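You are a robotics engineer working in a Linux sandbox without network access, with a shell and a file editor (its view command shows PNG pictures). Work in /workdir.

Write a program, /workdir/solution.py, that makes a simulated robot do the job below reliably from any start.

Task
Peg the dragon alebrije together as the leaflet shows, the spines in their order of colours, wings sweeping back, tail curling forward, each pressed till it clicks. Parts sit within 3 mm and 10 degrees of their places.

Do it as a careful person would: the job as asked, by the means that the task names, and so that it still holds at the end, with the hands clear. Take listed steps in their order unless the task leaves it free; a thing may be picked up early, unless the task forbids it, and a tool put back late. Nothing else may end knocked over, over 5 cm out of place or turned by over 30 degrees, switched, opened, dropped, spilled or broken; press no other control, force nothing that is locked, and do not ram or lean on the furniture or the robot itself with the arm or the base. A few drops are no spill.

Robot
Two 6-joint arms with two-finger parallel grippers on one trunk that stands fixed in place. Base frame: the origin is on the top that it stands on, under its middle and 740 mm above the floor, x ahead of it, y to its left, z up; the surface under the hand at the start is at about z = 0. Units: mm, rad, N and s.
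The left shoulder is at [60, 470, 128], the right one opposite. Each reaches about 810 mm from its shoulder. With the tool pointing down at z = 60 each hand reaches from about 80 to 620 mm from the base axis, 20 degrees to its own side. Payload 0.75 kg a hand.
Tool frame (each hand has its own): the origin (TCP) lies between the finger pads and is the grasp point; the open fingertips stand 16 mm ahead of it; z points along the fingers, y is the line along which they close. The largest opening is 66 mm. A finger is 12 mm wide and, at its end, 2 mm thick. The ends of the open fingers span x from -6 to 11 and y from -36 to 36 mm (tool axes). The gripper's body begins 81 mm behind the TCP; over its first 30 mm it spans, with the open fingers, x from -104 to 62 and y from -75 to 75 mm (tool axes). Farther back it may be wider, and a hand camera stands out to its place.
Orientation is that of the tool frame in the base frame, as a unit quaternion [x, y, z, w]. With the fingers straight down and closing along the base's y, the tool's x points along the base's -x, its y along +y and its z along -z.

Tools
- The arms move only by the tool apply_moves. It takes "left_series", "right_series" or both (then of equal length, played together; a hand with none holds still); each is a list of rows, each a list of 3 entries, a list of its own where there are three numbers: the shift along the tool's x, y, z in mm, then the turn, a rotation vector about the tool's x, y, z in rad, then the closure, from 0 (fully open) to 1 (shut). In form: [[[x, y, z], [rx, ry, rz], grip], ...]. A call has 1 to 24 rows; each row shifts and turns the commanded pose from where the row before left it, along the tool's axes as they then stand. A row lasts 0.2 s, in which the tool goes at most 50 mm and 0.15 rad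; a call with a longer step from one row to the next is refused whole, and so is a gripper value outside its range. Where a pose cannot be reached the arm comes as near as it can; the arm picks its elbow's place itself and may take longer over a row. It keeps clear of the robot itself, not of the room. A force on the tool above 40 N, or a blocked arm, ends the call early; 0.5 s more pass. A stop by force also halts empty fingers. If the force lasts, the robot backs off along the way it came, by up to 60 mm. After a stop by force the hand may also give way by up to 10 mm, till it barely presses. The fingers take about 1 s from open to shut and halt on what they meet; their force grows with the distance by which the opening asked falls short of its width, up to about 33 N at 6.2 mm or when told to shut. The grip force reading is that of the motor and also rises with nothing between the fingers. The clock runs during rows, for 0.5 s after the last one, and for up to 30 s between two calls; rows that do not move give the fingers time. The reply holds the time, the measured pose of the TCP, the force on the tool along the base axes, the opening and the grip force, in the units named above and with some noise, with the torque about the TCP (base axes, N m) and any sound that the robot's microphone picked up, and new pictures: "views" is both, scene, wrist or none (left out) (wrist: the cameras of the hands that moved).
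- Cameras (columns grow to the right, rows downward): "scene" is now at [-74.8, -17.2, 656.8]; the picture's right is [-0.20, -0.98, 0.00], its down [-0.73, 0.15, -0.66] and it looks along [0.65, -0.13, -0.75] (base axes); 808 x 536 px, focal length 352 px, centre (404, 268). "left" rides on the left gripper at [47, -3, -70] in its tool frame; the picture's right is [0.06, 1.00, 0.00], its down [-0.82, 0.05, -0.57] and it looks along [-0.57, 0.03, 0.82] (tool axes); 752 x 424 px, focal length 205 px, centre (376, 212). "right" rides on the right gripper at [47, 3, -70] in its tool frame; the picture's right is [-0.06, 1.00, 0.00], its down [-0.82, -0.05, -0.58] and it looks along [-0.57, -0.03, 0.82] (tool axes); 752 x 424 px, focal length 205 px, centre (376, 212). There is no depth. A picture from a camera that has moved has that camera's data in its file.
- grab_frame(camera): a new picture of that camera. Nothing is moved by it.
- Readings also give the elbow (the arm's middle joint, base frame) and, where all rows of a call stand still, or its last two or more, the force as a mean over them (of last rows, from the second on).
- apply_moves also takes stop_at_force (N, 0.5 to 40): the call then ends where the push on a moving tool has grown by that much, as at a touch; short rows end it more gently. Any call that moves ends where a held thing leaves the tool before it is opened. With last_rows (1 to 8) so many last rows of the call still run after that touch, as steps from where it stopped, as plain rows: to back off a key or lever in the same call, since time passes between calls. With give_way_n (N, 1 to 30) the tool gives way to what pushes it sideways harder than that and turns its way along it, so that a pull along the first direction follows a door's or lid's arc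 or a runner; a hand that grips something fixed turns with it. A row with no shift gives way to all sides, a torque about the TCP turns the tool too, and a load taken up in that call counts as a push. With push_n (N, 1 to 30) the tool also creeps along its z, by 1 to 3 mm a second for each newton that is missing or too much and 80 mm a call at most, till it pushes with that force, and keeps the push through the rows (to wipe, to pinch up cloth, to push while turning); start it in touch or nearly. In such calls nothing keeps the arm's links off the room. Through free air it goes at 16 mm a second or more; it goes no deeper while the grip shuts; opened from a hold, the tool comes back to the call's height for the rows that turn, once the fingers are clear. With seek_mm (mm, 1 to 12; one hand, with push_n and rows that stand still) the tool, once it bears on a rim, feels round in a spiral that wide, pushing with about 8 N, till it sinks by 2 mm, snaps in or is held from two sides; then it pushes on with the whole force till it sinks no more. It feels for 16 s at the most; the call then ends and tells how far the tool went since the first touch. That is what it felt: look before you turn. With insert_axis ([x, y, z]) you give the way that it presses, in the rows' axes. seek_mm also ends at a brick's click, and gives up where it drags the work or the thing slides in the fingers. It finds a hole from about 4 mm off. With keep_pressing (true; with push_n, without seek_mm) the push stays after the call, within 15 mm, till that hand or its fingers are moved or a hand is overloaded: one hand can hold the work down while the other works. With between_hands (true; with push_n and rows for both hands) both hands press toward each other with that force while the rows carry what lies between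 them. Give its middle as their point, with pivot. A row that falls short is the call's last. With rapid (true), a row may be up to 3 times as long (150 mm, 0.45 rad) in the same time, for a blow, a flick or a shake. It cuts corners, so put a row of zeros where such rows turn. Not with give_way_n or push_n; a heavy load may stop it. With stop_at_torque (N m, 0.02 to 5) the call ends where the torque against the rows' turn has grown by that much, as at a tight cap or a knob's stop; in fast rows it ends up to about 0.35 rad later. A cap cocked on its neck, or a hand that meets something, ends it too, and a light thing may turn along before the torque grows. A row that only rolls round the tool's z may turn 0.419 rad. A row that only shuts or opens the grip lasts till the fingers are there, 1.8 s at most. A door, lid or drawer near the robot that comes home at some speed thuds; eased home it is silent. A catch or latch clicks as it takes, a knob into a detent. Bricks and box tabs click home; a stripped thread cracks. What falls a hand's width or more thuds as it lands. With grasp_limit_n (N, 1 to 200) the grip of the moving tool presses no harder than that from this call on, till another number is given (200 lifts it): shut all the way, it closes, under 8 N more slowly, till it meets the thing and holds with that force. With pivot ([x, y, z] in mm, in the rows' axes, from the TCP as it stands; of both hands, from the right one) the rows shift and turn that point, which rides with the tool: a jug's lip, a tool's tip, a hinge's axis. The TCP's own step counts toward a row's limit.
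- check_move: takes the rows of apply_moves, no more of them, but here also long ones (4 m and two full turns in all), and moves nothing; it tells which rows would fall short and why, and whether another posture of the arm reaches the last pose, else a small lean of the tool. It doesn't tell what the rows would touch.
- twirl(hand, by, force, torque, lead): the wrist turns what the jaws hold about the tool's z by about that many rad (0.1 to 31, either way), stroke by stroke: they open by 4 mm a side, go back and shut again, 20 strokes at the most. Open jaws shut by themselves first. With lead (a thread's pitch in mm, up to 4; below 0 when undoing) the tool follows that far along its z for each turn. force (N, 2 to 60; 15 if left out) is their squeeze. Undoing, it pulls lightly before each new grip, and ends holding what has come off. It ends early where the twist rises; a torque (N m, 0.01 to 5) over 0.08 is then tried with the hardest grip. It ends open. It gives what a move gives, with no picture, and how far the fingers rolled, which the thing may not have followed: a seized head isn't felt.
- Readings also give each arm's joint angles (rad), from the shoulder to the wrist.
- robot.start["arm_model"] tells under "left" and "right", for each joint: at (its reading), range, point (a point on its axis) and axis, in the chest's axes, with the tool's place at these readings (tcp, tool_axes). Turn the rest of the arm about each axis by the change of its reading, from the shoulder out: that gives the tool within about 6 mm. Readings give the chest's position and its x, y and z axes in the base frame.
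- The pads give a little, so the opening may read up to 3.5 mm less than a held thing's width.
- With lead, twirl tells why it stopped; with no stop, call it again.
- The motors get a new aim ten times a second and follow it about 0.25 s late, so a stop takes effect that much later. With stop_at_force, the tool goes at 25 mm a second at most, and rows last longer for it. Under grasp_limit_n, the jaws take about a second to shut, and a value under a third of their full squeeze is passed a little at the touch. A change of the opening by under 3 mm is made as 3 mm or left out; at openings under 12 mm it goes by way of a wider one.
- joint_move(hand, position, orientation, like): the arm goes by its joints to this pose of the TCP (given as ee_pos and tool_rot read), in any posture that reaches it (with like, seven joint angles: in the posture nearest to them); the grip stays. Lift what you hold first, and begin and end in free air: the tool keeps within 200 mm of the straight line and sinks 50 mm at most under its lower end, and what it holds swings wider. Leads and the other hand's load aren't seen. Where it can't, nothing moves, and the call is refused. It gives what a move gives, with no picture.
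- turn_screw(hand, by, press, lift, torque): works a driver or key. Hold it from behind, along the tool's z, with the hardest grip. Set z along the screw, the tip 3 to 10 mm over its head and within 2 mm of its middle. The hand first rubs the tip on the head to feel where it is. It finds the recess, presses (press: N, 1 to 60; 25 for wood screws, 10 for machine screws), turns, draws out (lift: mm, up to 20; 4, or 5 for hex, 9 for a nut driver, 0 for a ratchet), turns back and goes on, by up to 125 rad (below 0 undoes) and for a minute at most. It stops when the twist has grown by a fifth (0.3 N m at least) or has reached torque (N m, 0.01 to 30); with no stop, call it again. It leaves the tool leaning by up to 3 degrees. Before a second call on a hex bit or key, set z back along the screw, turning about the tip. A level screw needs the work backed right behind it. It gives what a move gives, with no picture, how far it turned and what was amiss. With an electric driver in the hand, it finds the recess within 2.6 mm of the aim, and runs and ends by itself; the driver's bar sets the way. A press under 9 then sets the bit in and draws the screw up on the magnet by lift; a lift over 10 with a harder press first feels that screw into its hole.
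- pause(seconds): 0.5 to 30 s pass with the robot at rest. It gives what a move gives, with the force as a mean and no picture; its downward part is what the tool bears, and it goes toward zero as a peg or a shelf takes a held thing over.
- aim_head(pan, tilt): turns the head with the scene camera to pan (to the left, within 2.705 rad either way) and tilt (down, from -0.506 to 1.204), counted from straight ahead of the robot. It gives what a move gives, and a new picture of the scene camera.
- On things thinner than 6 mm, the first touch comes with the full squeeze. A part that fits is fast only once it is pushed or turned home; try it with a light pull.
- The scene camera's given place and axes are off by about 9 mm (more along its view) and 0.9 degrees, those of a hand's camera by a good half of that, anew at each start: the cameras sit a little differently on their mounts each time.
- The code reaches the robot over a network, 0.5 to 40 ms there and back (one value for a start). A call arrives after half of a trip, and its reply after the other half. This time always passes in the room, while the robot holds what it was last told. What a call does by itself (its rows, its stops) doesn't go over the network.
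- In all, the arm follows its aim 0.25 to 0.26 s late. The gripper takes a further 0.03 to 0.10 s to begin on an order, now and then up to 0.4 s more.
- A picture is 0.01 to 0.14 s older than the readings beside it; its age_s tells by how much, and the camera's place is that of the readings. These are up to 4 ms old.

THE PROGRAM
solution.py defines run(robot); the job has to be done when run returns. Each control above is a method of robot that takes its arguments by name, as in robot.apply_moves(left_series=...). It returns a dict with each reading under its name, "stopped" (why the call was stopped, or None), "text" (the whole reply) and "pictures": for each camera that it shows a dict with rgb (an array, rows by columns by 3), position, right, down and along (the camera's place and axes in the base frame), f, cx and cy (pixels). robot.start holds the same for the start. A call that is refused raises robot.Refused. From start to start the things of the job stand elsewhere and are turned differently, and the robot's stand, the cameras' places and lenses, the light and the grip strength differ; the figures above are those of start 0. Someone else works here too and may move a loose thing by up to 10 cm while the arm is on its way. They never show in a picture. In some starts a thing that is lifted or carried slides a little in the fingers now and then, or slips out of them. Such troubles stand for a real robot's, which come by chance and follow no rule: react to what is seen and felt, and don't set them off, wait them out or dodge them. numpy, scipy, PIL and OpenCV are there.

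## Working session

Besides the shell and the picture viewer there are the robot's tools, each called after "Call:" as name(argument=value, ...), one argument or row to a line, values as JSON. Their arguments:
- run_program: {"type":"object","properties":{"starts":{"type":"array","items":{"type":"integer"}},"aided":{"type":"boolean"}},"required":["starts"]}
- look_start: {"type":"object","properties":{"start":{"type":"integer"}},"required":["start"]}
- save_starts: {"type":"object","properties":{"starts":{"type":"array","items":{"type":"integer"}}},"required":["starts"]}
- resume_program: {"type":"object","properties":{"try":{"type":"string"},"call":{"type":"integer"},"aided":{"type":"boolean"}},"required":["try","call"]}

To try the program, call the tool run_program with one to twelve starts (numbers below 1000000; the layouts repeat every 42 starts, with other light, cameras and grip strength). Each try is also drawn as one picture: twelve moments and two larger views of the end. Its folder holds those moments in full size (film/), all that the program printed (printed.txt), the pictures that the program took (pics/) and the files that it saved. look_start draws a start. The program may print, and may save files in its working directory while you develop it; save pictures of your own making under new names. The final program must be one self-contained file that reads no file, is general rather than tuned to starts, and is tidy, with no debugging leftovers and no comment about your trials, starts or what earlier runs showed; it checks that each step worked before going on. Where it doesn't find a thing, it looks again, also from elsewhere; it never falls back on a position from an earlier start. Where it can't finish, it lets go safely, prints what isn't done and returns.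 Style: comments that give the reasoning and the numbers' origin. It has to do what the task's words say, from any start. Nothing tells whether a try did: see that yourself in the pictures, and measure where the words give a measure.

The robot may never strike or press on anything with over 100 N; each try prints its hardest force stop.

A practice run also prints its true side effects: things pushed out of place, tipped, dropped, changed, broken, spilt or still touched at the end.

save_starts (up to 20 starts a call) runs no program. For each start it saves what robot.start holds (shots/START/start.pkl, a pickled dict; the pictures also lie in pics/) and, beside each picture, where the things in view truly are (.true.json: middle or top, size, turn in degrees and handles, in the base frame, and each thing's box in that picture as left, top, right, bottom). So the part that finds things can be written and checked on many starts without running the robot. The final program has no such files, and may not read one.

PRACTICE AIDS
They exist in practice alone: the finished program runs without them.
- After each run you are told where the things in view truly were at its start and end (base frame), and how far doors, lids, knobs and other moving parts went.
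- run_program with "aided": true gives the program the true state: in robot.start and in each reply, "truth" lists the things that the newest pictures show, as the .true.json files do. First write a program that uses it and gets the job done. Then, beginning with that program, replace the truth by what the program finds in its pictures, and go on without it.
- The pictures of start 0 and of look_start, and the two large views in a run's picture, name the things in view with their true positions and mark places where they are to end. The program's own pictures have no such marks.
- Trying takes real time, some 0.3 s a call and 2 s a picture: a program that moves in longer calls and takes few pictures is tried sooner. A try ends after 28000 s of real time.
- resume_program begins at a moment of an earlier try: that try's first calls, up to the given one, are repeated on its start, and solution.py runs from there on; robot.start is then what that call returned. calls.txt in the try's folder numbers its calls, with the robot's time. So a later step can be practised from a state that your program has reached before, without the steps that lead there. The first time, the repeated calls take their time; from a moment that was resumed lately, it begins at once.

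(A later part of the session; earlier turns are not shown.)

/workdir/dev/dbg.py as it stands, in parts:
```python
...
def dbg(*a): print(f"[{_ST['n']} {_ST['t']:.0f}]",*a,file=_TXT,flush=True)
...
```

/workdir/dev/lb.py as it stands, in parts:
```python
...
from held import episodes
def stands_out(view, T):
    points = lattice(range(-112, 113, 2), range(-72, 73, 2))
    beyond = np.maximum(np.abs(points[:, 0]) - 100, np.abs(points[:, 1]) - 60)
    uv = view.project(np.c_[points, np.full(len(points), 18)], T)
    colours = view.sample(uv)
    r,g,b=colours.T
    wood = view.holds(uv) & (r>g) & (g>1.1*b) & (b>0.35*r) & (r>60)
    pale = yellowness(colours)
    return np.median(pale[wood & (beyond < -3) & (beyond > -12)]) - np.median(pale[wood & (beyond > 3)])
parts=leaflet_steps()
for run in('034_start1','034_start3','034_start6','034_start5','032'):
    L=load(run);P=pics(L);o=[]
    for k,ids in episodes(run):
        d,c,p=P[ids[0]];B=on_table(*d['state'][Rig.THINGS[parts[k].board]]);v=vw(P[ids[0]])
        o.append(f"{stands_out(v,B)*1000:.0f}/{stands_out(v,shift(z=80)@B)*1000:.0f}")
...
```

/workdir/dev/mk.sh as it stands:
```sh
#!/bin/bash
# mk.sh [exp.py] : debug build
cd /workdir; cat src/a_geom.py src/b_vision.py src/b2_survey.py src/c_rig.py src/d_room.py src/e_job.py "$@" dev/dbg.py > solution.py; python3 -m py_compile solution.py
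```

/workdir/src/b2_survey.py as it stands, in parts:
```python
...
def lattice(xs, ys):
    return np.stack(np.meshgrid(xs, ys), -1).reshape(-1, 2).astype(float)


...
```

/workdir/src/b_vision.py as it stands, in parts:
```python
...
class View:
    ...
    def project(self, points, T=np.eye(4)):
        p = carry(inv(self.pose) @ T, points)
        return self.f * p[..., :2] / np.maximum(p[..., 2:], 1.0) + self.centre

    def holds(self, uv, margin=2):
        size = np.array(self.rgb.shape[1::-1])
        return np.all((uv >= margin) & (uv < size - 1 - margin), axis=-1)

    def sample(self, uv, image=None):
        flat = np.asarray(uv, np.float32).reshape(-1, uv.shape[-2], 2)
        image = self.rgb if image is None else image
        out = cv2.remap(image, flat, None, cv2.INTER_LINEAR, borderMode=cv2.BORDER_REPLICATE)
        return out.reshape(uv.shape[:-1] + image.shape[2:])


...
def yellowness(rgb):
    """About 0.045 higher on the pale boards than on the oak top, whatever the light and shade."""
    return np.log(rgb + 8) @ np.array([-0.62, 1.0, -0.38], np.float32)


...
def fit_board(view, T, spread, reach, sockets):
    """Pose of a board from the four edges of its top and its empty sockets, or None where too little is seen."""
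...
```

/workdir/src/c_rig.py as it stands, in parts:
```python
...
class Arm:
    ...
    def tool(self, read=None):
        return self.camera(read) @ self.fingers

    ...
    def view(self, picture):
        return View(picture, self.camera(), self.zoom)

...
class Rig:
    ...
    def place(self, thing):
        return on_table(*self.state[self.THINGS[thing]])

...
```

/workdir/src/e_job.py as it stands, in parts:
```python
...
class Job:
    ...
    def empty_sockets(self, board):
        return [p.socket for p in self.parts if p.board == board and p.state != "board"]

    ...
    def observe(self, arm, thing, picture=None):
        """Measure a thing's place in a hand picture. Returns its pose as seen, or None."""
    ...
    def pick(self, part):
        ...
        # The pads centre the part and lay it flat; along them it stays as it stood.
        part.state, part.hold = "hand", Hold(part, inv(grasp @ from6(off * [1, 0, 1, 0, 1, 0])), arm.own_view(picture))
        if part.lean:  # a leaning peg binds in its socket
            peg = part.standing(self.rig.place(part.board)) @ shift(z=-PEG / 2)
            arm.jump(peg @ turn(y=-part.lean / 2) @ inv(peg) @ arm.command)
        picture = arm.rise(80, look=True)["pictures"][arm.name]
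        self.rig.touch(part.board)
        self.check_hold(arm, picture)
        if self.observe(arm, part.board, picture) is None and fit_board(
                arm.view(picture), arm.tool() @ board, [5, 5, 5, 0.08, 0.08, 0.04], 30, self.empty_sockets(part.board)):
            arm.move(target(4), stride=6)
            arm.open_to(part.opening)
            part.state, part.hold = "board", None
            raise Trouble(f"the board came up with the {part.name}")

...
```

```bash
cd /workdir; cat src/d_room.py
```

```text
# ---------------------------------------------------------------------------
# The parts. A part's frame lies on its shoulder, z up the peg, x toward the dragon's tail.
# ---------------------------------------------------------------------------

PEG = 14.0  # length of every peg
SEAT = 1.1  # a clicked part's shoulder lies so far above the slot's black bottom edge in SLOTS


class Part:
    """One part: its socket on the board, its slot in the dragon, its outline (x, z) and how it is taken."""

    def __init__(self, name, board, socket, slot, outline, thickness, grips, opening, top, lean=0.0, yaw=0.0):
        self.name, self.board, self.socket, self.slot = name, board, socket, slot
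        self.thickness, self.opening, self.top, self.yaw = thickness, opening, top, yaw
        # A grip is (x, z, yaw, pitch); pitch lifts the camera. The pads' middle lies 2.5 mm from the TCP toward it.
        self.grasps = [shift(x, 0, z) @ turn(z=a) @ turn(y=b) @ DOWN @ shift(-2.5) for x, z, a, b in grips]
        self.lean = lean  # top-heavy parts lean in their loose sockets, about the peg's middle
        corners = np.array([(x, 0, z) for x, z in outline], float)
        self.rim = np.concatenate([np.linspace(a, b, int(np.linalg.norm(b - a) / 0.1), endpoint=False)
                                   for a, b in zip(corners, np.roll(corners, -1, axis=0))])
        self.balls = np.c_[self.rim[::50], np.full(len(self.rim[::50]), thickness / 2)]
        self.balls[:, [0, 2]] += 2.5 * np.sign(self.balls[:, [0, 2]].mean(0) - self.balls[:, [0, 2]])
        self.state, self.hold = "board", None  # then "hand", "slot" and, after the click, "home"

    def standing(self, board):
        return board @ shift(*self.socket, BOARD[0, 2] - PEG / 2) @ turn(y=self.lean) @ shift(z=PEG / 2) @ turn(z=self.yaw)

    def seated(self, dragon):
        return dragon @ shift(*SLOTS[self.slot]) @ turn(z=self.yaw)


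SPINE_SOCKETS = [(-50, 30), (-25, -30), (50, 30), (75, -30), (-75, -30), (0, 30), (25, -30)]


def leaflet_steps():
    """The parts in the leaflet's order. Outlines and sockets are measured from hand pictures."""
    def both_sides(half):
        return [(-x, z) for x, z in half] + half[::-1]

    def either_way(x, z, pitch=0.0):
        return (x, z, 0, pitch), (x, z, np.pi, pitch)

    parts = [Part(f"{colour} spine", "left board", SPINE_SOCKETS[k], k, both_sides([(8.5, 0), (10.5, 0.3 * h), (7.5, 0.65 * h), (0.1, h)]),
                  8, either_way(0, 23), 24, (0, h))
             for k, (colour, h) in enumerate(zip(HUES, (34, 40, 45, 47, 45, 40, 34)))]
    # The horns stand only 27 mm apart, so the fingers close along the body, with the other horn between them.
    parts += [Part("horn", "right board", socket, slot, both_sides([(7, 0), (6.5, 15), (4.3, 32), (1.2, 46)]),
                   12, [(0, 24, 0, 0)], 26, (0, 46), yaw=np.pi / 2) for socket, slot in (((25, -35), 8), ((75, -35), 7))]
    # Ears, tail and wings are taken high, so that the gripper's rail and camera pass over their tall neighbours.
    parts += [Part("ear", "right board", socket, slot, both_sides([(7, 0), (12.5, 19), (11.5, 36), (0.1, 55)]),
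                   7, either_way(0, 31), 17, (0, 56)) for socket, slot in (((-25, -35), 9), ((-75, -35), 10))]
    tail = [(-8, 0), (-6, 28), (19, 65), (19, 80), (10, 92), (5, 102), (12, 105), (22, 99), (36, 82), (36, 57), (10, 18), (8, 0)]
    tail_grips = (6, 33, 0, 0.05), (7, 38, np.pi, -0.15)  # from behind, the camera has to lean away from the curl
    parts.append(Part("tail", "right board", (50, 30), 11, tail, 12, tail_grips, 24, (12, 104), lean=0.052))
    wing = [(-11, 0), (-14, 44), (0, 73), (30, 89), (66, 85), (57, 65), (72, 60), (55, 44), (64, 34), (33, 19), (10, 0)]
    parts += [Part("wing", "right board", socket, slot, wing, 7, either_way(0, 38, 0.05), 17, (7, 82), lean=0.07)
              for socket, slot in (((-75, 45), 13), ((-75, 5), 12))]
    return parts


class Hold:
    """How a part lies between the fingers, followed in the pictures of the hand's own camera.

    The pads leave it only their own plane to slide and turn in. The camera sees it edge on: its ends
    and dots give directions, and the width of the edge gives distance.
    """

    def __init__(self, part, pose, view):
        self.first = self.pose = pose  # in the tool frame, as is the view
        self.slide = np.zeros(3)
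        eye = carry(inv(pose), view.pose[:3, 3]) * [1, 0, 1]
        ray = part.rim - eye
        angle, distance = np.arctan2(ray[:, 0], -ray[:, 2]), np.linalg.norm(ray, axis=1)
        # One row of points a pixel, on the nearest edge, and a few rows and a millimetre beyond the outline.
        rows = np.rint((angle - angle.min()) * view.f).astype(int)
        depth = np.full(rows.max() + 1, np.inf)
        np.minimum.at(depth, rows, distance)
        depth = np.pad(ndimage.minimum_filter1d(depth, 3), 6, mode="edge")
        angle = angle.min() + (np.arange(len(depth)) - 6) / view.f
        middle = eye + depth[:, None] * np.c_[np.sin(angle), 0 * angle, -np.cos(angle)]
        points = middle[:, None] + np.outer(np.linspace(-1, 1, 15), [0, part.thickness / 2 + 1, 0])
        self.points = points[view.holds(view.project(points, pose), 10).all(1)]
        self.pad = carry(inv(pose), [2.5, 0, 0])
        self.white = part.name == "horn"
        self.reference = view.sample(view.project(self.points, pose), self.likeness(view))

    def likeness(self, view):
        """A map that is 1 on the part's plain paint, in light or shade, and 0 on its dots and most else."""
        uv = view.project(self.points[8:-8, 5:10], self.moved(self.slide))
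        bright = view.rgb.sum(2)
        tint = (view.rgb - bright[..., None] / 3) / (bright[..., None] + 25)
        own = np.median(view.sample(uv, tint), axis=(0, 1))
        like = np.exp(-np.sum((tint - own) ** 2, 2) / (0.06 + 0.35 * np.linalg.norm(own)) ** 2)
        beside = cv2.morphologyEx(bright, cv2.MORPH_CLOSE, np.ones((13, 1)))
        like *= ramp(bright / (beside + 1), 0.4, 0.9)
        if self.white:
            like *= ramp(bright / np.median(view.sample(uv, bright)), 0.35, 0.6)
        return np.float32(like)

    def moved(self, slide):
        return self.first @ shift(*self.pad + [slide[0], 0, slide[1]]) @ turn(y=slide[2]) @ shift(*-self.pad)

    def follow(self, view):
        """Update the pose from a new picture. Returns how well that fits, 1 at best."""
        like = self.likeness(view)
        scale = np.array([1.5, 3.0, 0.07])  # how far a slide usually goes: along, down (mm) and round (rad)

        def misfit(slide, image, reference):
            seen = view.sample(view.project(self.points, self.moved(slide)), image)
            return np.mean(np.tanh(np.abs(seen - reference) / 0.5) ** 2) + 0.002 * np.sum(((slide - self.slide) / scale) ** 2)

        starts = [self.slide + scale * [0, down, round_] for down in (0, -1, -2) for round_ in (0, -1, 1, -2, 2)]
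        soft, blurred = cv2.GaussianBlur(like, (0, 0), 1.5), ndimage.gaussian_filter1d(self.reference, 1.5, axis=0)
        best = min(starts, key=lambda slide: misfit(slide, soft, blurred))
        for image, reference, size in ((soft, blurred, 0.5), (like, self.reference, 0.15)):
            best = minimize(misfit, best, (image, reference), "Nelder-Mead", options={
                "initial_simplex": best + size * np.vstack([np.zeros(3), np.diag(scale)]), "xatol": 0.02, "fatol": 1e-5}).x
        seen = view.sample(view.project(self.points, self.moved(best)), like)
        # Light and background feign slides of about a millimetre at the peg's tip, so such small ones count for little.
        along, _, down = carry(inv(self.first) @ self.moved(best), [0, 0, -PEG]) + [0, 0, PEG]
        trust = np.array([along, down / 1.5 if down < 0 else down / 4, along]) ** 2
        self.slide, self.pose = best, self.moved(best * trust / (trust + 1.2))
        return np.corrcoef(seen.ravel(), self.reference.ravel())[0, 1]


# ---------------------------------------------------------------------------
# The room, as balls (x, y, z, radius), and the hand, as boxes
# ---------------------------------------------------------------------------


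def placed(T, balls):
    return np.c_[carry(T, balls[:, :3]), balls[:, 3]]


def string_of_balls(a, b, radius):
    count = int(np.linalg.norm(np.subtract(b, a)) / (0.7 * radius)) + 2
    return np.c_[np.linspace(a, b, count), np.full(count, radius)]


DRAGON = np.array([[x, 0, ridge - width + 3, width] for x, width, ridge in SECTIONS]
                  + [[x, y, z, r] for x in (-35, 100) for side in (-1, 1) for y, z, r in ((54 * side, 8, 18), (42 * side, 35, 16))])
BOARD_BALLS = np.c_[lattice(np.linspace(-91, 91, 14), np.linspace(-51, 51, 8)), np.full((112, 2), 9.0)]
# The sheet is 420 mm wide and 265 mm high and leans back by a quarter of that.
LEAFLET = np.array([[x, 0.25 * z + 10, z, 14] for x, z in lattice(np.linspace(-200, 200, 23), np.linspace(10, 255, 15))]
                   + [[x, y, 20, 20] for x, y in lattice((-190, 190), range(30, 190, 25))])
POLE = np.r_[string_of_balls((0, 0, 30), (-70, 0, 600), 30), [[0, 0, 0, 55]]]
# From side views of the hand, in its frame: x from and to, half width in y (beyond the opening, for the first two), z.
HAND = np.array([[-14, 14, 13, -5, 18], [-33, 33, 25, -70, -5], [-26, 26, 78, -100, -68], [24, 76, 24, -110, -58],
                 [-118, -25, 36, -135, -86], [-42, 42, 42, -235, -95]], float)


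def clearance(arm, T, balls, opening=30.0):
    """Least distance (mm) from the hand at a pose, and from its arm, to the balls."""
    width = HAND[:, 2] + opening / 2 * (np.arange(len(HAND)) < 2)
    low, high = np.c_[HAND[:, 0], -width, HAND[:, 3]], np.c_[HAND[:, 1], width, HAND[:, 4]]
    p = carry(inv(T), balls[:, :3])[:, None]
    distance = np.linalg.norm(p - np.clip(p, low, high), axis=2).min(1)
    joints = arm.links(T)
    for a, b in zip(joints, joints[1:]):
        share = np.clip((balls[:, :3] - a) @ (b - a) / ((b - a) @ (b - a)), 0, 1)
        distance = np.minimum(distance, np.linalg.norm(balls[:, :3] - a - share[:, None] * (b - a), axis=1) - 40)
    return (distance - balls[:, 3]).min()


def arm_balls(arm, T):
    shoulder, elbow, wrist = arm.links(T)
    hand = np.r_[string_of_balls((0, 0, -35), (0, 0, -200), 48), string_of_balls((0, -55, -85), (0, 55, -85), 28),
                 string_of_balls((50, 0, -85), (-85, 0, -110), 36)]
    return np.r_[placed(T, hand), string_of_balls(shoulder, elbow, 45), string_of_balls(elbow, wrist, 42)]


# Where the body is narrow enough for the fingers: the rump and the snout, with the camera on the outer side.
RUMP, SNOUT = shift(138, 0, 62) @ turn(z=np.pi) @ DOWN, shift(-146, 0, 96) @ DOWN
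SNOUT_LEANING = shift(-146, 0, 96) @ turn(y=-0.3) @ DOWN  # away from the horns


def axle(grasp):
    """The x about which the dragon turns when an end is moved sideways.

    Its feet rub round x = 25, some 85 mm from there on average; that puts the pivot beyond this middle.
    """
    return 25 - 85 ** 2 / (grasp[0, 3] - 25)


def plan_slide(start, low, tall, holds, wanted, fault):
    """Cheapest way to slide the dragon to a good place, as a list of ((arm, grasp), poses); None if there is none.

    Both ends taper, so a pinch there neither pulls nor twists: the dragon is steered like a wheelbarrow.
    The body has to keep off the low balls, the hand off the tall ones. wanted(poses) gives a
    rough extra cost of ending at many places at once; fault(pose) adds what only a slow test shows.
    """
    cell, origin = np.array([12, 12, 2 * np.pi / 48]), (24, 30, 0)
    first = np.array([start[0, 3], start[1, 3], yaw_of(start)])
    grid = on_table(*np.moveaxis((np.moveaxis(np.indices((49, 61, 48)), 0, -1) - origin) * cell + first, -1, 0))
    floor = lattice(range(-200, 800, 5), range(-700, 700, 5))

    def spot(p):
        return np.moveaxis(grid[..., :2, :2] @ p[:2] + grid[..., :2, 3], -1, 0)

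    def distance_map(balls):
        room = np.full(len(floor), np.inf)
        for ball in balls:
            room = np.minimum(room, np.hypot(*(floor - ball[:2]).T) - ball[3])
        return lambda u, v: ndimage.map_coordinates(room.reshape(280, 200), [v / 5 + 140, u / 5 + 40], order=1)

    to_low, to_tall = distance_map(low), distance_map(tall)
    # The table's front edge lies just behind the pole.
    room = np.min([np.minimum(to_low(*spot(ball)), spot(ball)[0] + 10) - ball[3] for ball in DRAGON], axis=0)
    toll = np.where(room > min(8, room[origin] - 5), 1 + np.maximum(35 - room, 0) / 6, np.inf)
    toll[[0, -1]] = toll[:, [0, -1]] = np.inf
    tolls = []
    for arm, grasp in holds:
        below, beside = to_low(*spot(grasp[:2, 3])), to_tall(*spot(carry(grasp, [0, 0, -90])))
        free = (arm.slack(grid @ grasp) > 0.1) & (arm.slack(grid @ shift(z=50) @ grasp) > 0)
        free &= np.hypot(*(spot(grasp[:2, 3]).T - arm.shoulder[:2]).T) > 200
        # The fingers stay above the boards, and the hand reaches 78 mm to the side.
        free &= (below > min(45, below[origin] - 5)) & (beside > np.clip(beside[origin] - 5, 60, 88))
        tolls.append(np.where(free, toll, np.inf))
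    tolls, pivots = np.array(tolls), np.array([axle(grasp) for _, grasp in holds])

    # A search in waves that keeps the cheapest arrival in each cell. Rows are x, y, yaw, hold, cost, parent.
    # Costs are in mm of sliding: a step of yaw swings the hand by 25 mm, and a new grip counts as 200.
    def key_of(rows):
        index = np.rint([rows[:, 3], *((rows[:, :3] - first) / cell + origin).T]).astype(int)
        return np.ravel_multi_index(index, tolls.shape, ("clip", "clip", "clip", "wrap"))

    nodes, best = np.zeros((0, 6)), np.full(tolls.size, np.inf)
    wave, lengths = np.array([[*first, k, 0, -1] for k in range(len(holds))]), 1.0
    while len(wave):
        key = key_of(wave)
        wave[:, 4] += lengths * tolls.ravel()[key]
        order = np.argsort(wave[:, 4])
        order = order[np.unique(key[order], return_index=True)[1]]
        order = order[wave[order, 4] < np.minimum(best[key[order]] - 5, 2500)]
        best[key[order]] = wave[order, 4]
        x, y, yaw, hold, cost = wave[order, :5].T
        parent, pivot = len(nodes) + np.arange(len(order)), pivots[hold.astype(int)]
        nodes = np.r_[nodes, wave[order]]
        wave, lengths = [np.c_[x, y, yaw, 0 * x + k, cost + 200, parent] for k in range(len(holds))], [1] * len(holds)
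        for push, turned in ((0, 1), (0, -1), (20, 0), (20, 1), (20, -1)):
            new = yaw + turned * cell[2]
            way = pivot * (np.exp(1j * yaw) - np.exp(1j * new)) + np.sign(pivot) * push * np.exp(0.5j * (yaw + new))
            wave.append(np.c_[x + way.real, y + way.imag, new, hold, cost, parent])
            lengths.append(np.hypot(push, 25 * turned))
        wave, lengths = np.concatenate(wave), np.repeat(lengths, len(order))
    total = nodes[:, 4] + wanted(on_table(*nodes[:, :3].T)) + 12 * (tolls.ravel()[key_of(nodes)] - 1)
    order = np.argsort(total)
    order = order[np.sort(np.unique(key_of(nodes[order]) % toll.size, return_index=True)[1])]
    least, last = np.inf, None
    for candidate in order[:1500]:
        if total[candidate] >= least:
            break
        exact = total[candidate] + fault(on_table(*nodes[candidate, :3]))
        if exact < least:
            least, last = exact, candidate
    if last is None:
        return None
    legs = []
    while nodes[last, 5] >= 0:
        node, last = nodes[last], int(nodes[last, 5])
        if node[3] == nodes[last, 3]:
            if not legs or legs[0][0] is not holds[int(node[3])]:
                legs.insert(0, (holds[int(node[3])], []))
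            legs[0][1].insert(0, on_table(*node[:3]))
    return legs
```

```bash
cd /workdir; cat src/b_vision.py src/b2_survey.py
```

```text
# ---------------------------------------------------------------------------
# Pictures
# ---------------------------------------------------------------------------


class View:
    """A picture with the pinhole camera that took it (x right, y down, z ahead)."""

    def __init__(self, picture, pose, zoom=1.0):
        self.rgb = np.asarray(picture["rgb"], np.float32)[..., :3]
        self.pose = pose
        self.f = picture["f"] * zoom
        self.centre = np.array([picture["cx"], picture["cy"]]) - 0.5  # to pixel indices

    def project(self, points, T=np.eye(4)):
        p = carry(inv(self.pose) @ T, points)
        return self.f * p[..., :2] / np.maximum(p[..., 2:], 1.0) + self.centre

    def holds(self, uv, margin=2):
        size = np.array(self.rgb.shape[1::-1])
        return np.all((uv >= margin) & (uv < size - 1 - margin), axis=-1)

    def sample(self, uv, image=None):
        flat = np.asarray(uv, np.float32).reshape(-1, uv.shape[-2], 2)
        image = self.rgb if image is None else image
        out = cv2.remap(image, flat, None, cv2.INTER_LINEAR, borderMode=cv2.BORDER_REPLICATE)
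        return out.reshape(uv.shape[:-1] + image.shape[2:])


def camera_pose(picture):
    axes = np.array([picture["right"], picture["down"], picture["along"]], float).T
    return frame(Rotation.from_matrix(axes).as_matrix(), picture["position"])


def fit_pose(view, T, spread, points, uv, normals=None, noise=0.3, start=None):
    """Pose that brings model points onto their pixels, or onto the edges through them.

    T with its spread (6 standard deviations, in its own axes) is what is expected. Returns the
    pose, each point's miss in px, and the picture's evidence: a 7 x 8 matrix E such that
    |E @ (change of pose, relative change of focal length, 1)| is the misfit in standard deviations.
    """
    def miss(pose, zoom=0.0):
        d = (view.project(points, pose) - view.centre) * (1 + zoom) + view.centre - uv
        return d if normals is None else np.sum(d * normals, axis=1, keepdims=True)

    pose = T if start is None else start
    prior = np.diag(1 / np.asarray(spread, float) ** 2)
    noise *= max(1.0, len(points) / 40) ** 0.5  # close neighbours share their errors
    for scale in (4, 2.5, 1.5, 1, 0.7, 0.7, None):  # a Cauchy weight (px) that narrows as the fit closes in
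        r, J = jacobian(lambda v: miss(pose @ from6(v), v[6]).ravel(), np.zeros(7))
        size = np.linalg.norm(r.reshape(len(points), -1), axis=1)
        weight = np.repeat(1 / (noise * np.hypot(1, size / (scale or 0.7))), len(r) // len(points))
        r, J = weight * r, weight[:, None] * J
        if scale is None:
            return pose, size, np.linalg.qr(np.vstack([np.c_[J, r], np.zeros((8, 8))]), mode="r")[:7]
        J = J[:, :6]
        pose = pose @ from6(-np.linalg.solve(J.T @ J + prior, J.T @ r + prior @ to6(inv(T) @ pose)))


def trace_edge(view, T, a, b, inside, reach, strength):
    """Follow the straight model edge a-b in the picture, at most reach px from its expected place.

    strength(inner colours, outer colours) rates a step from 0 to 1. The line with the best sum
    wins, so wood grain and parts standing in front of the edge do not mislead. Returns the
    model points, their pixels, the edge's normals and the mean rating along the line.
    """
    points = np.linspace(a, b, 60)
    uv = view.project(points, T)
    keep = view.holds(uv, 4) & (carry(inv(view.pose) @ T, points)[:, 2] > 15)
    length = np.linalg.norm(uv[keep][-1] - uv[keep][0]) if keep.sum() > 5 else 0
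    if length < 6:
        return np.zeros((0, 3)), np.zeros((0, 2)), np.zeros((0, 2)), 0.0
    stride = max(1, int(2 * keep.sum() / length))
    points, uv = points[keep][::stride], uv[keep][::stride]
    along = (uv[-1] - uv[0]) / np.linalg.norm(uv[-1] - uv[0])
    normal = np.array([-along[1], along[0]])
    normal *= np.sign(normal @ (uv[0] - view.project(np.array(inside, float), T)))
    steps = np.arange(-2 * int(reach) - 8, 2 * int(reach) + 9)  # half pixels
    colours = view.sample(uv[:, None] + 0.5 * steps[:, None] * normal)
    smooth = ndimage.uniform_filter1d(colours, 3, axis=1)
    rating = strength(smooth[:, :-8], smooth[:, 8:])[:, 4:-4]
    rating = rating * (0.8 + 0.2 * np.tanh(np.abs(smooth[:, 7:-9] - smooth[:, 9:-7]).sum(2) / 60))
    share = (uv - uv[0]) @ along / ((uv[-1] - uv[0]) @ along)
    ends = np.arange(rating.shape[1])
    pairs = np.array([(i, j) for i in ends for j in ends if abs(i - j) <= 4 + 0.25 * length])
    lines = np.rint(pairs[:, :1] * (1 - share) + pairs[:, 1:] * share).astype(int)
    rows = np.arange(len(uv))
    line = lines[np.argmax(rating[rows, lines].sum(1))]
    # The step lies where the colour is half way from the inner to the outer one.
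    window = colours[rows[:, None], line[:, None] + 8 + np.arange(-5, 6)]
    inner, outer = window[:, :2].mean(1), window[:, -2:].mean(1)
    span = outer - inner
    mix = np.einsum("nkc,nc->nk", window - inner[:, None], span) / (np.sum(span ** 2, 1)[:, None] + 1e-6)
    offset = 0.5 * (steps[line + 8] + np.sum(0.5 - np.clip(mix[:, 1:-1], 0, 1), axis=1))
    good = rating[rows, line] > 0.35
    return (points[good], (uv + offset[:, None] * normal)[good], np.tile(normal, (good.sum(), 1)),
            rating[rows, line].mean())


def brightness_step(inner, outer):
    return np.log((inner.sum(-1) + 20) / (outer.sum(-1) + 20))


# Outline of a finger in the tool frame, y counted outward from its gripping face: the tip's
# two inner corners, the end of the far edge, the tip's outer corner, the end of the outer edge.
# Triangulated from hand pictures; it agrees with the stated 12 mm width and 2 mm tip.
FINGER = np.array([[7.1, 0, 15.8], [-2.6, 0, 16], [-11.8, 0, -40], [7.1, 1.7, 15.8], [14, 7.9, -10]])
FINGER_EDGES = ((3, 4, 0.06, 0.9), (0, 1, 0.2, 0.8), (1, 2, 0.05, 0.85))


def finger_edges(opening):
    for side in (-1, 1):
        corners = (FINGER + [0, opening / 2 - 0.5, 0]) * [1, side, 1]
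        for i, j, first, last in FINGER_EDGES:
            a, d = corners[i], corners[j] - corners[i]
            yield a + first * d, a + last * d, corners.mean(0)


def darker_inside(inner, outer):
    return np.clip(-brightness_step(inner, outer) / 0.6, 0, 1) * (inner.max(-1) < 110)


def find_fingers(shots):
    """Pose of the fingers in the tool frame that the camera data name, from (view, opening) pairs.

    The camera's stated place is off by up to about a centimetre, far more than a slot forgives.
    """
    axis = np.arange(-21, 21.1, 1.5)
    tries = np.stack(np.meshgrid(axis, axis, axis), -1).reshape(-1, 3)
    rating = 0
    for view, opening in shots:  # several backgrounds, since a dark one hides the fingers
        soft = cv2.GaussianBlur(view.rgb, (0, 0), 1.5)
        for a, b, inside in finger_edges(opening):
            p, q, c = view.project(np.array([a, b, inside]))
            normal = np.array([p[1] - q[1], q[0] - p[0]]) / np.linalg.norm(q - p)
            normal *= 4 * np.sign(normal @ (p - c))
            uv = view.project(np.linspace(a, b, 5) + tries[:, None])
            rating += darker_inside(view.sample(uv - normal, soft), view.sample(uv + normal, soft)).mean(1)
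    T = shift(*tries[np.argmax(rating)])
    for reach in (8, 3):
        found = [trace_edge(v, T, a, b, c, reach, darker_inside) for v, w in shots for a, b, c in finger_edges(w)]
        found = [f if f[3] > 0.55 else (f[0][:0], f[1][:0], f[2][:0], 0) for f in found]
        clear = np.array([f[3] > 0 for f in found]).reshape(len(shots), -1)
        if not clear.any(0).all():  # each of the six edges has to show in some picture
            return None
        points, uv, normals = (np.concatenate([f[k] for f in found]) for k in range(3))
        T, miss, _ = fit_pose(view, np.eye(4), [6, 6, 6, 0.004, 0.004, 0.004], points, uv, normals, 0.4, T)
    return T if np.mean(miss < 1) > 0.7 else None


# ---------------------------------------------------------------------------
# The drying boards
# ---------------------------------------------------------------------------

BOARD = np.array([[-100, -60, 18], [100, -60, 18], [100, 60, 18], [-100, 60, 18]], float)


def yellowness(rgb):
    """About 0.045 higher on the pale boards than on the oak top, whatever the light and shade."""
    return np.log(rgb + 8) @ np.array([-0.62, 1.0, -0.38], np.float32)


def find_holes(view, surround):
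    """Centres of small black blobs in a plain ring; surround is a map that is light on that ring."""
    grey, colourful = view.rgb.mean(2), np.ptp(view.rgb, axis=2)
    light = cv2.dilate(cv2.GaussianBlur(surround, (0, 0), 0.8), np.ones((15, 15), np.uint8))
    dark = (grey < 0.5 * light) & (colourful < 0.3 * light) & (light > 70)
    _, labels, boxes, _ = cv2.connectedComponentsWithStats(dark.astype(np.uint8), connectivity=4)
    square, centres = np.ones((3, 3), np.uint8), []
    for label, (x, y, w, h, area) in enumerate(boxes):
        if label == 0 or not 8 <= area <= 1500 or not view.holds(np.array([[x, y], [x + w, y + h]]), 4).all():
            continue
        box = np.s_[y - 4:y + h + 4, x - 4:x + w + 4]
        blob = (labels[box] == label).astype(np.uint8)
        grown = cv2.dilate(blob, square)
        ring = cv2.dilate(grown, square) > grown
        level = np.median(light[box][blob > 0])
        if np.mean(surround[box][ring] > 0.68 * level) < 0.8 or np.percentile(grey[box][blob > 0], 25) > 0.35 * level:
            continue
        rim, black = np.median(grey[box][ring]), np.percentile(grey[box][blob > 0], 40)
        weight = np.maximum(np.clip((rim - grey[box]) / (rim - black), 0, 1) * grown, cv2.erode(blob, square))
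        centres.append(np.array(ndimage.center_of_mass(weight))[::-1] + [x - 4, y - 4])
    return np.array(centres).reshape(-1, 2)


def fit_board(view, T, spread, reach, sockets):
    """Pose of a board from the four edges of its top and its empty sockets, or None where too little is seen."""
    holes = find_holes(view, view.rgb.mean(2))
    inner = np.stack(np.meshgrid(np.linspace(-85, 85, 12), np.linspace(-48, 48, 8), [18]), -1).reshape(-1, 3)
    pose = T
    for reach in (reach, max(3, reach / 3), 3):
        uv = view.project(inner, pose)
        if view.holds(uv).sum() < 10:
            return None
        wood = np.median(yellowness(view.sample(uv[view.holds(uv)])))
        eye = carry(inv(pose), view.pose[:3, 3])
        found = []
        for a, b in zip(BOARD, np.roll(BOARD, -1, axis=0)):
            side_shows = (eye - a)[:2] @ (a + b)[:2] > 4 * np.linalg.norm((a + b)[:2])

            def strength(inner, outer):
                lighter = np.clip(brightness_step(inner, outer) / 0.2, -0.5, 1)
                paler = np.clip((yellowness(inner) - yellowness(outer)) / 0.035, -0.5, 1)
                rating = lighter if side_shows else 0.6 * paler + 0.4 * lighter
                plain = (np.abs(yellowness(inner) - wood) < 0.035) & (np.abs(yellowness(outer) - wood) < 0.11)
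                return rating * plain * (brightness_step(inner, outer) < 1.3)

            found.append(trace_edge(view, pose, a, b, (0, 0, 18), reach, strength))
        found = [f for f in found if f[3] > 0.15 and len(f[0]) > 6]
        for socket in sockets:  # each counts as much as a short edge, in both directions
            distance = np.linalg.norm(holes - view.project(np.array([*socket, 18.0]), pose), axis=1)
            if np.any(distance < reach):
                found.append((np.tile([*socket, 18.0], (16, 1)), np.tile(holes[distance.argmin()], (16, 1)),
                              np.tile(np.eye(2), (8, 1))))
        if len(found) < 2:
            return None
        points, uv, normals = (np.concatenate([f[k] for f in found]) for k in range(3))
        pose, miss, evidence = fit_pose(view, T, spread, points, uv, normals, 0.4, pose)
    close = points[miss < 1]
    long_edges, ends = np.sum(np.abs(close[:, 1]) > 59.9), np.sum(np.abs(close[:, 0]) > 99.9)
    on_sockets = len(close) - long_edges - ends
    enough = long_edges + on_sockets / 2 > 15 and ends + on_sockets > 8 and long_edges + ends > 15
    return (pose, evidence) if enough and len(close) > 0.7 * len(points) else None


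# ---------------------------------------------------------------------------
# The dragon's body: origin on the table under its middle, x toward the tail.
# All figures are triangulated from hand pictures and scaled to its 321 x 124 mm.
# ---------------------------------------------------------------------------

SLOTS = np.array([[-38 + 24.5 * k, 0, z] for k, z in enumerate([84.6, 87.2, 87.8, 87.7, 86.8, 85.0, 82.4])]
                 + [[-122, -13.5, 118.9], [-122, 13.5, 118.9], [-86, -20, 122.4], [-86, 20, 122.4],
                    [140, 0, 77.7], [-13.5, -29, 83.7], [-13.5, 29, 83.7]])
# Cross sections: x, half width, height of the ridge. The neck lies between -69 and -58.
SECTIONS = np.array([
    [-160, 12, 104.3], [-143, 21, 111.7], [-122, 29, 119.6], [-90, 33, 124.2], [-76, 32, 122.8],
    [-69, 28, 120.9], [-58, 24, 81.8], [-38, 34, 85.0], [-12, 41, 87.5], [25, 43.5, 88.0],
    [60, 41, 86.9], [90, 36, 84.6], [120, 29, 81.0], [145, 20, 76.9], [158, 13, 72.7]])


def upper_side(x, y):
    """Points of the dragon's upper side, and whether they lie on its well-measured middle part."""
    width, ridge = (np.interp(x, SECTIONS[:, 0], SECTIONS[:, k]) for k in (1, 2))
    u = np.minimum(np.abs(y) / width, 1)
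    z = ridge - width * (np.where(x < -63, 0.05, 0.11) * u ** 2 + 0.3 * u ** 6)
    return np.stack([x, y, z], -1), (u < 0.86) & (np.abs(x) < 157) & ((x < -70) | (x > -56))


def fit_slots(view, T, spread):
    """Pose of the bare dragon from the pattern of its slots, or None."""
    seen = find_holes(view, view.rgb.min(2))  # the slots have cream rings
    if len(seen) < 8:
        return None

    def pair(uv, limit):
        distance = np.linalg.norm(uv[:, None] - seen, axis=2)
        near = distance.min(1) < limit
        return near, seen[distance.argmin(1)[near]]

    tries = [T @ on_table(x, y, a) for x in range(-32, 33, 4) for y in range(-32, 33, 4)
             for a in np.radians(range(-12, 13, 3))]
    uv = np.array([view.project(SLOTS, t) for t in tries])
    rating = np.exp(-(np.linalg.norm(uv[:, :, None] - seen, axis=3).min(2) / 7) ** 2).sum(1)
    best = None
    for index in np.argsort(-rating)[:8]:
        pose = tries[index]
        for limit in (11, 7, 4):
            near, pixels = pair(view.project(SLOTS, pose), limit)
            if near.sum() < 6:
                break
            pose, miss, evidence = fit_pose(view, T, spread, SLOTS[near], pixels, None, 0.15, pose)
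        else:
            count = np.sum(miss < 1)
            if count >= 9 and (best is None or count > best[0]):
                best = count, pose, evidence
    return best and best[1:]


class Paint:
    """The dragon's painted pattern as seen from above, learnt while its slots are still empty.

    Later pictures show few free slots; the pattern still gives the whole pose.
    """
    CELL = 0.7  # mm, about what a pixel of a hand camera covers at work

    def __init__(self):
        self.points, self.valid = upper_side(*self.grid(0))
        self.colour = np.zeros(self.points.shape, np.float32)
        self.weight = np.zeros(self.valid.shape, np.float32)

    def grid(self, border):
        return np.meshgrid(self.CELL * np.arange(-230 - border, 231 + border),
                           self.CELL * np.arange(-60 - border, 61 + border))

    def learn(self, view, T):
        uv = view.project(self.points, T)
        ray = carry(inv(T), view.pose[:3, 3]) - self.points
        steep = np.clip(ray[..., 2] / np.linalg.norm(ray, axis=2), 0, 1)
        black = cv2.morphologyEx((view.rgb.max(2) < 85).astype(np.uint8), cv2.MORPH_OPEN, np.ones((5, 5)))
        _, labels, boxes, _ = cv2.connectedComponentsWithStats(black)
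        fingers = cv2.dilate(black * (boxes[labels, 4] > 2000).astype(np.uint8), np.ones((9, 9)))
        weight = view.holds(uv) * (view.sample(uv, fingers) == 0) * steep ** 10 * (steep > 0.6)
        self.colour += view.sample(uv) * weight[..., None]
        self.weight += weight

    def match(self, view, T, reach):
        """Patches of the pattern, and the pixels where they show within reach mm of pose T."""
        half, border = 10, int(reach / self.CELL) + 1
        pattern = self.colour / (self.weight[..., None] + 1e-9)
        x, y = self.grid(border)
        # The step down at the neck would tear the picture apart, so head and back are unrolled separately.
        unrolled = []
        for low, high in ((-157, -70), (-56, 157)):
            surface = upper_side(np.clip(x, low, high), y)[0]
            surface[..., 0] = x
            uv = view.project(surface, T)
            unrolled.append((uv, view.sample(uv), view.holds(uv, 14)))
        usable = ndimage.uniform_filter((self.valid & (self.weight > 1e-3)).astype(float), 2 * half + 1) > 0.9
        points, pixels = [], []
        for i in range(half, usable.shape[0] - half, 9):
            for j in range(half, usable.shape[1] - half, 9):
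                uv, image, shown = unrolled[int(self.points[i, j, 0] > -63)]
                patch = pattern[i - half:i + half + 1, j - half:j + half + 1]
                if not usable[i, j] or not shown[i + border, j + border] or patch.std((0, 1)).max() < 25:
                    continue
                size = half + 2 * border + 1
                score = cv2.matchTemplate(image[i - half:i + size, j - half:j + size], patch, cv2.TM_CCOEFF_NORMED)
                r, c = np.unravel_index(np.argmax(score), score.shape)
                if score[r, c] < 0.8 or not (0 < r < 2 * border and 0 < c < 2 * border):
                    continue
                peak = [k + 0.5 * (s[0] - s[2]) / (s[0] - 2 * s[1] + s[2] - 1e-9)
                        for k, s in ((i + r, score[r - 1:r + 2, c]), (j + c, score[r, c - 1:c + 2]))]
                points.append(self.points[i, j])
                pixels.append([ndimage.map_coordinates(uv[..., k], np.array(peak)[:, None], order=1)[0] for k in (0, 1)])
        return np.array(points).reshape(-1, 3), np.array(pixels).reshape(-1, 2)

    def fit(self, view, T, spread, reach):
        pose = T
        for reach in (reach, 4, 2):
            points, pixels = self.match(view, pose, reach)
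            if len(points) < 10:
                return None
            if reach > 4:  # start from the shift that most patches agree on
                moved = pixels - view.project(points, pose)
                agree = np.linalg.norm(moved[:, None] - moved, axis=2) < 0.5 * reach
                chosen = agree[np.argmax(agree.sum(1))]
                points, pixels = points[chosen], pixels[chosen]
            pose, miss, evidence = fit_pose(view, T, spread, points, pixels, None, 0.4, pose)
        # The rings along the back all look alike, so only patches off that row vouch for the place.
        telling = (np.abs(points[:, 1]) > 11) | (np.abs(points[:, 0] - 36) > 88)
        return (pose, evidence) if np.mean(miss < 1.2) > 0.6 and np.sum(miss[telling] < 1.2) > 10 else None


# ---------------------------------------------------------------------------
# Finding things anywhere on the table, to about 2 cm
# ---------------------------------------------------------------------------

OAK = np.array([150.0, 117.0, 78.0])  # the top's colour in plain light
HUES = {"red": 356, "orange": 21, "yellow": 45, "green": 118, "blue": 226, "purple": 280, "pink": 333}


def lattice(xs, ys):
    return np.stack(np.meshgrid(xs, ys), -1).reshape(-1, 2).astype(float)


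def ramp(value, low, high):
    return np.clip((value - low) / (high - low), 0, 1)


class Cues:
    """Maps of a picture, each from 0 to 1, with the colour cast taken out by way of the table top."""

    def __init__(self, view):
        uv = view.project(np.pad(lattice(range(100, 520, 6), range(-520, 520, 6)), ((0, 0), (0, 1))))
        top = view.sample(uv[view.holds(uv)])
        like_oak = (top[:, 0] > 1.1 * top[:, 1]) & (top[:, 1] > 1.15 * top[:, 2]) & (top[:, 2] > 0.35 * top[:, 0])
        rgb = view.rgb * np.float32(OAK / (np.median(top[like_oak], 0) if like_oak.sum() > 50 else OAK))
        self.hue, self.saturation, value = cv2.split(cv2.cvtColor(rgb / 255, cv2.COLOR_RGB2HSV))
        lit = ramp(value, 0.22, 0.32)  # the arms are darker than that
        # Wood has a hue of 33 degrees and a saturation under 0.62.
        needed = np.where(self.hue_off(36) < 26, 0.68, 0.33)
        self.paint = lit * ramp(self.saturation - needed, -0.06, 0.06)
        self.teal = self.paint * ramp(self.hue_off(184), 30, 18)
        self.paper = ramp(value, 0.45, 0.55) * ramp(self.saturation, 0.25, 0.17)
        self.wood = lit * (1 - self.paint) * ramp(self.saturation, 0.25, 0.33)
        pale = ramp(cv2.GaussianBlur(yellowness(rgb), (0, 0), 0.8) - yellowness(OAK), 0.008, 0.035)
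        self.board = self.wood * pale + 0.5 * (1 - self.wood)  # what is not wood may hide either

    def hue_off(self, hue):
        return np.abs((self.hue - hue + 180) % 360 - 180)


def search(view, layers, around, within, swing):
    """Best place for a flat template, so many mm and rad from a pose, and its rating.

    Each layer is (cue map, height, points, weight): the mean of the cue at these points counts so much.
    """
    cell, radius = 4.0, 66  # in mm, and in cells: the leaflet's template is the widest
    steps = cell * np.arange(-int(within / cell) - radius, int(within / cell) + radius + 1)
    x, y = np.meshgrid(around[0, 3] + steps, around[1, 3] + steps)
    maps = []
    for cue, height, _, _ in layers:
        uv = view.project(np.stack([x, y, np.full_like(x, height)], -1))
        maps.append(view.sample(uv, cv2.GaussianBlur(np.float32(cue), (0, 0), 0.8)) * view.holds(uv))
    best = -np.inf, None
    for yaw in yaw_of(around) + np.arange(-swing, swing, 0.06):
        rating = 0
        for image, (_, _, points, weight) in zip(maps, layers):
            kernel = np.zeros((2 * radius + 1, 2 * radius + 1), np.float32)
            columns, rows = (np.rint(points @ turn(z=yaw)[:2, :2].T / cell).astype(int) + radius).T
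            np.add.at(kernel, (rows, columns), weight / len(points))
            rating = rating + cv2.matchTemplate(image, kernel, cv2.TM_CCORR)
        i, j = np.unravel_index(np.argmax(rating), rating.shape)
        if rating[i, j] > best[0]:
            best = rating[i, j], on_table(x[0, j + radius], y[i + radius, 0], wrap(yaw))
    return best


def dragon_template(cues):
    points = lattice(range(-184, 185, 4), range(-72, 73, 4))
    x, y = points.T
    beyond = np.hypot(np.maximum(np.abs(y) - np.interp(x, *SECTIONS[:, :2].T), 0), np.maximum(np.abs(x) - 158, 0))
    head, inside, outside = x < -63, beyond == 0, (beyond > 10) & (beyond < 26)
    # Teal is the ground between the painted dots; the slots have cream rings.
    skin = cv2.morphologyEx(np.float32(cues.teal), cv2.MORPH_CLOSE, np.ones((7, 7), np.uint8))
    cream = ramp(cues.saturation, 0.4, 0.25) * skin
    return [(skin, 100, points[head & inside], 0.35), (skin, 65, points[~head & inside], 0.65),
            (skin, 100, points[head & outside], -0.25), (skin, 65, points[~head & outside], -0.35),
            (cream, 120, SLOTS[7:11, :2], 0.15), (cream, 86, SLOTS[:7, :2], 0.15)]


def board_template(cues, standing):
    """The pale top and the paint of the parts that still stand on it, given as points of the board's frame."""
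    points = lattice(range(-124, 125, 4), range(-84, 85, 4))
    beyond = np.maximum(np.abs(points[:, 0]) - 100, np.abs(points[:, 1]) - 60)
    layers = [(cues.board, 12, points[beyond < -2], 1.0), (cues.board, 12, points[beyond > 6], -1.0)]
    for height in np.unique(standing[:, 2]):
        level = standing[standing[:, 2] == height, :2]
        layers.append((cues.paint * (1 - cues.teal), height, level, 0.4 * len(level) / len(standing)))
    return layers


def leaflet_template(cues):
    """The sheet's foot, 420 mm long; the frame lies on its middle, with y away from the robot."""
    beside = np.r_[lattice(range(-250, -221, 4), range(0, 40, 4)), lattice(range(222, 251, 4), range(0, 40, 4))]
    return [(cues.wood, 20, lattice(range(-204, 205, 4), range(-4, 30, 4)), -0.6),
            (cues.paper, 20, lattice(range(-204, 205, 4), range(-4, 30, 4)), 0.6),
            (cues.paper, 0, lattice(range(-204, 205, 4), range(-30, -4, 4)), -0.6), (cues.paper, 0, beside, -0.4)]
```

```bash
cd /workdir; python3 - <<'E'
s=open('src/b_vision.py').read()
s=s.replace('''# ---------------------------------------------------------------------------
# The dragon's body: origin''','''def stands_out(view, T):
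    """How much paler the wood is just inside a board's outline at pose T than just outside it."""
    points = lattice(range(-112, 113, 2), range(-72, 73, 2))
    beyond = np.maximum(np.abs(points[:, 0]) - 100, np.abs(points[:, 1]) - 60)
    uv = view.project(np.c_[points, np.full(len(points), 18)], T)
    colours = view.sample(uv)
    red, green, blue = colours.T
    wood = view.holds(uv) & (red > np.maximum(green, 60)) & (green > 1.1 * blue) & (blue > 0.35 * red)
    inside, outside = (yellowness(colours[wood & band]) for band in ((beyond < -3) & (beyond > -12), beyond > 3))
    return np.median(inside) - np.median(outside) if min(len(inside), len(outside)) > 30 else 0.0


# ---------------------------------------------------------------------------
# The dragon's body: origin''')
open('src/b_vision.py','w').write(s)
s=open('src/e_job.py').read()
s=s.replace('''        if self.observe(arm, part.board, picture) is None and fit_board(
                arm.view(picture), arm.tool() @ board, [5, 5, 5, 0.08, 0.08, 0.04], 30, self.empty_sockets(part.board)):
''','''        lying, lifted = (stands_out(arm.view(picture), T) for T in (self.rig.place(part.board), arm.tool() @ board))
        dbg('  board', round(1000 * lying), round(1000 * lifted))
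        if lifted < lying + 0.01:
            self.observe(arm, part.board, picture)
        else:
''')
open('src/e_job.py','w').write(s)
E
dev/mk.sh; cat dev/show.sh; ls runs | tail -12; df -h /workdir | tail -1
```

```text
#!/bin/bash
# show.sh RUNGLOB PATTERN [maxchars]
for f in /workdir/runs/$1*/dbg.txt; do echo "## $(basename $(dirname $f))"; grep -E "$2" $f | sed 's/  */ /g;s/\[ /[/g;s/ \]/]/g' | cut -c1-${4:-170}; done | head -c ${3:-5000}
030_start5
030_start8
030_start9
031_start4
032_start4
033_start9
034_start0
034_start1
034_start2
034_start3
034_start5
034_start6
/dev/vda        252G  3.0G   79G   4% /
```

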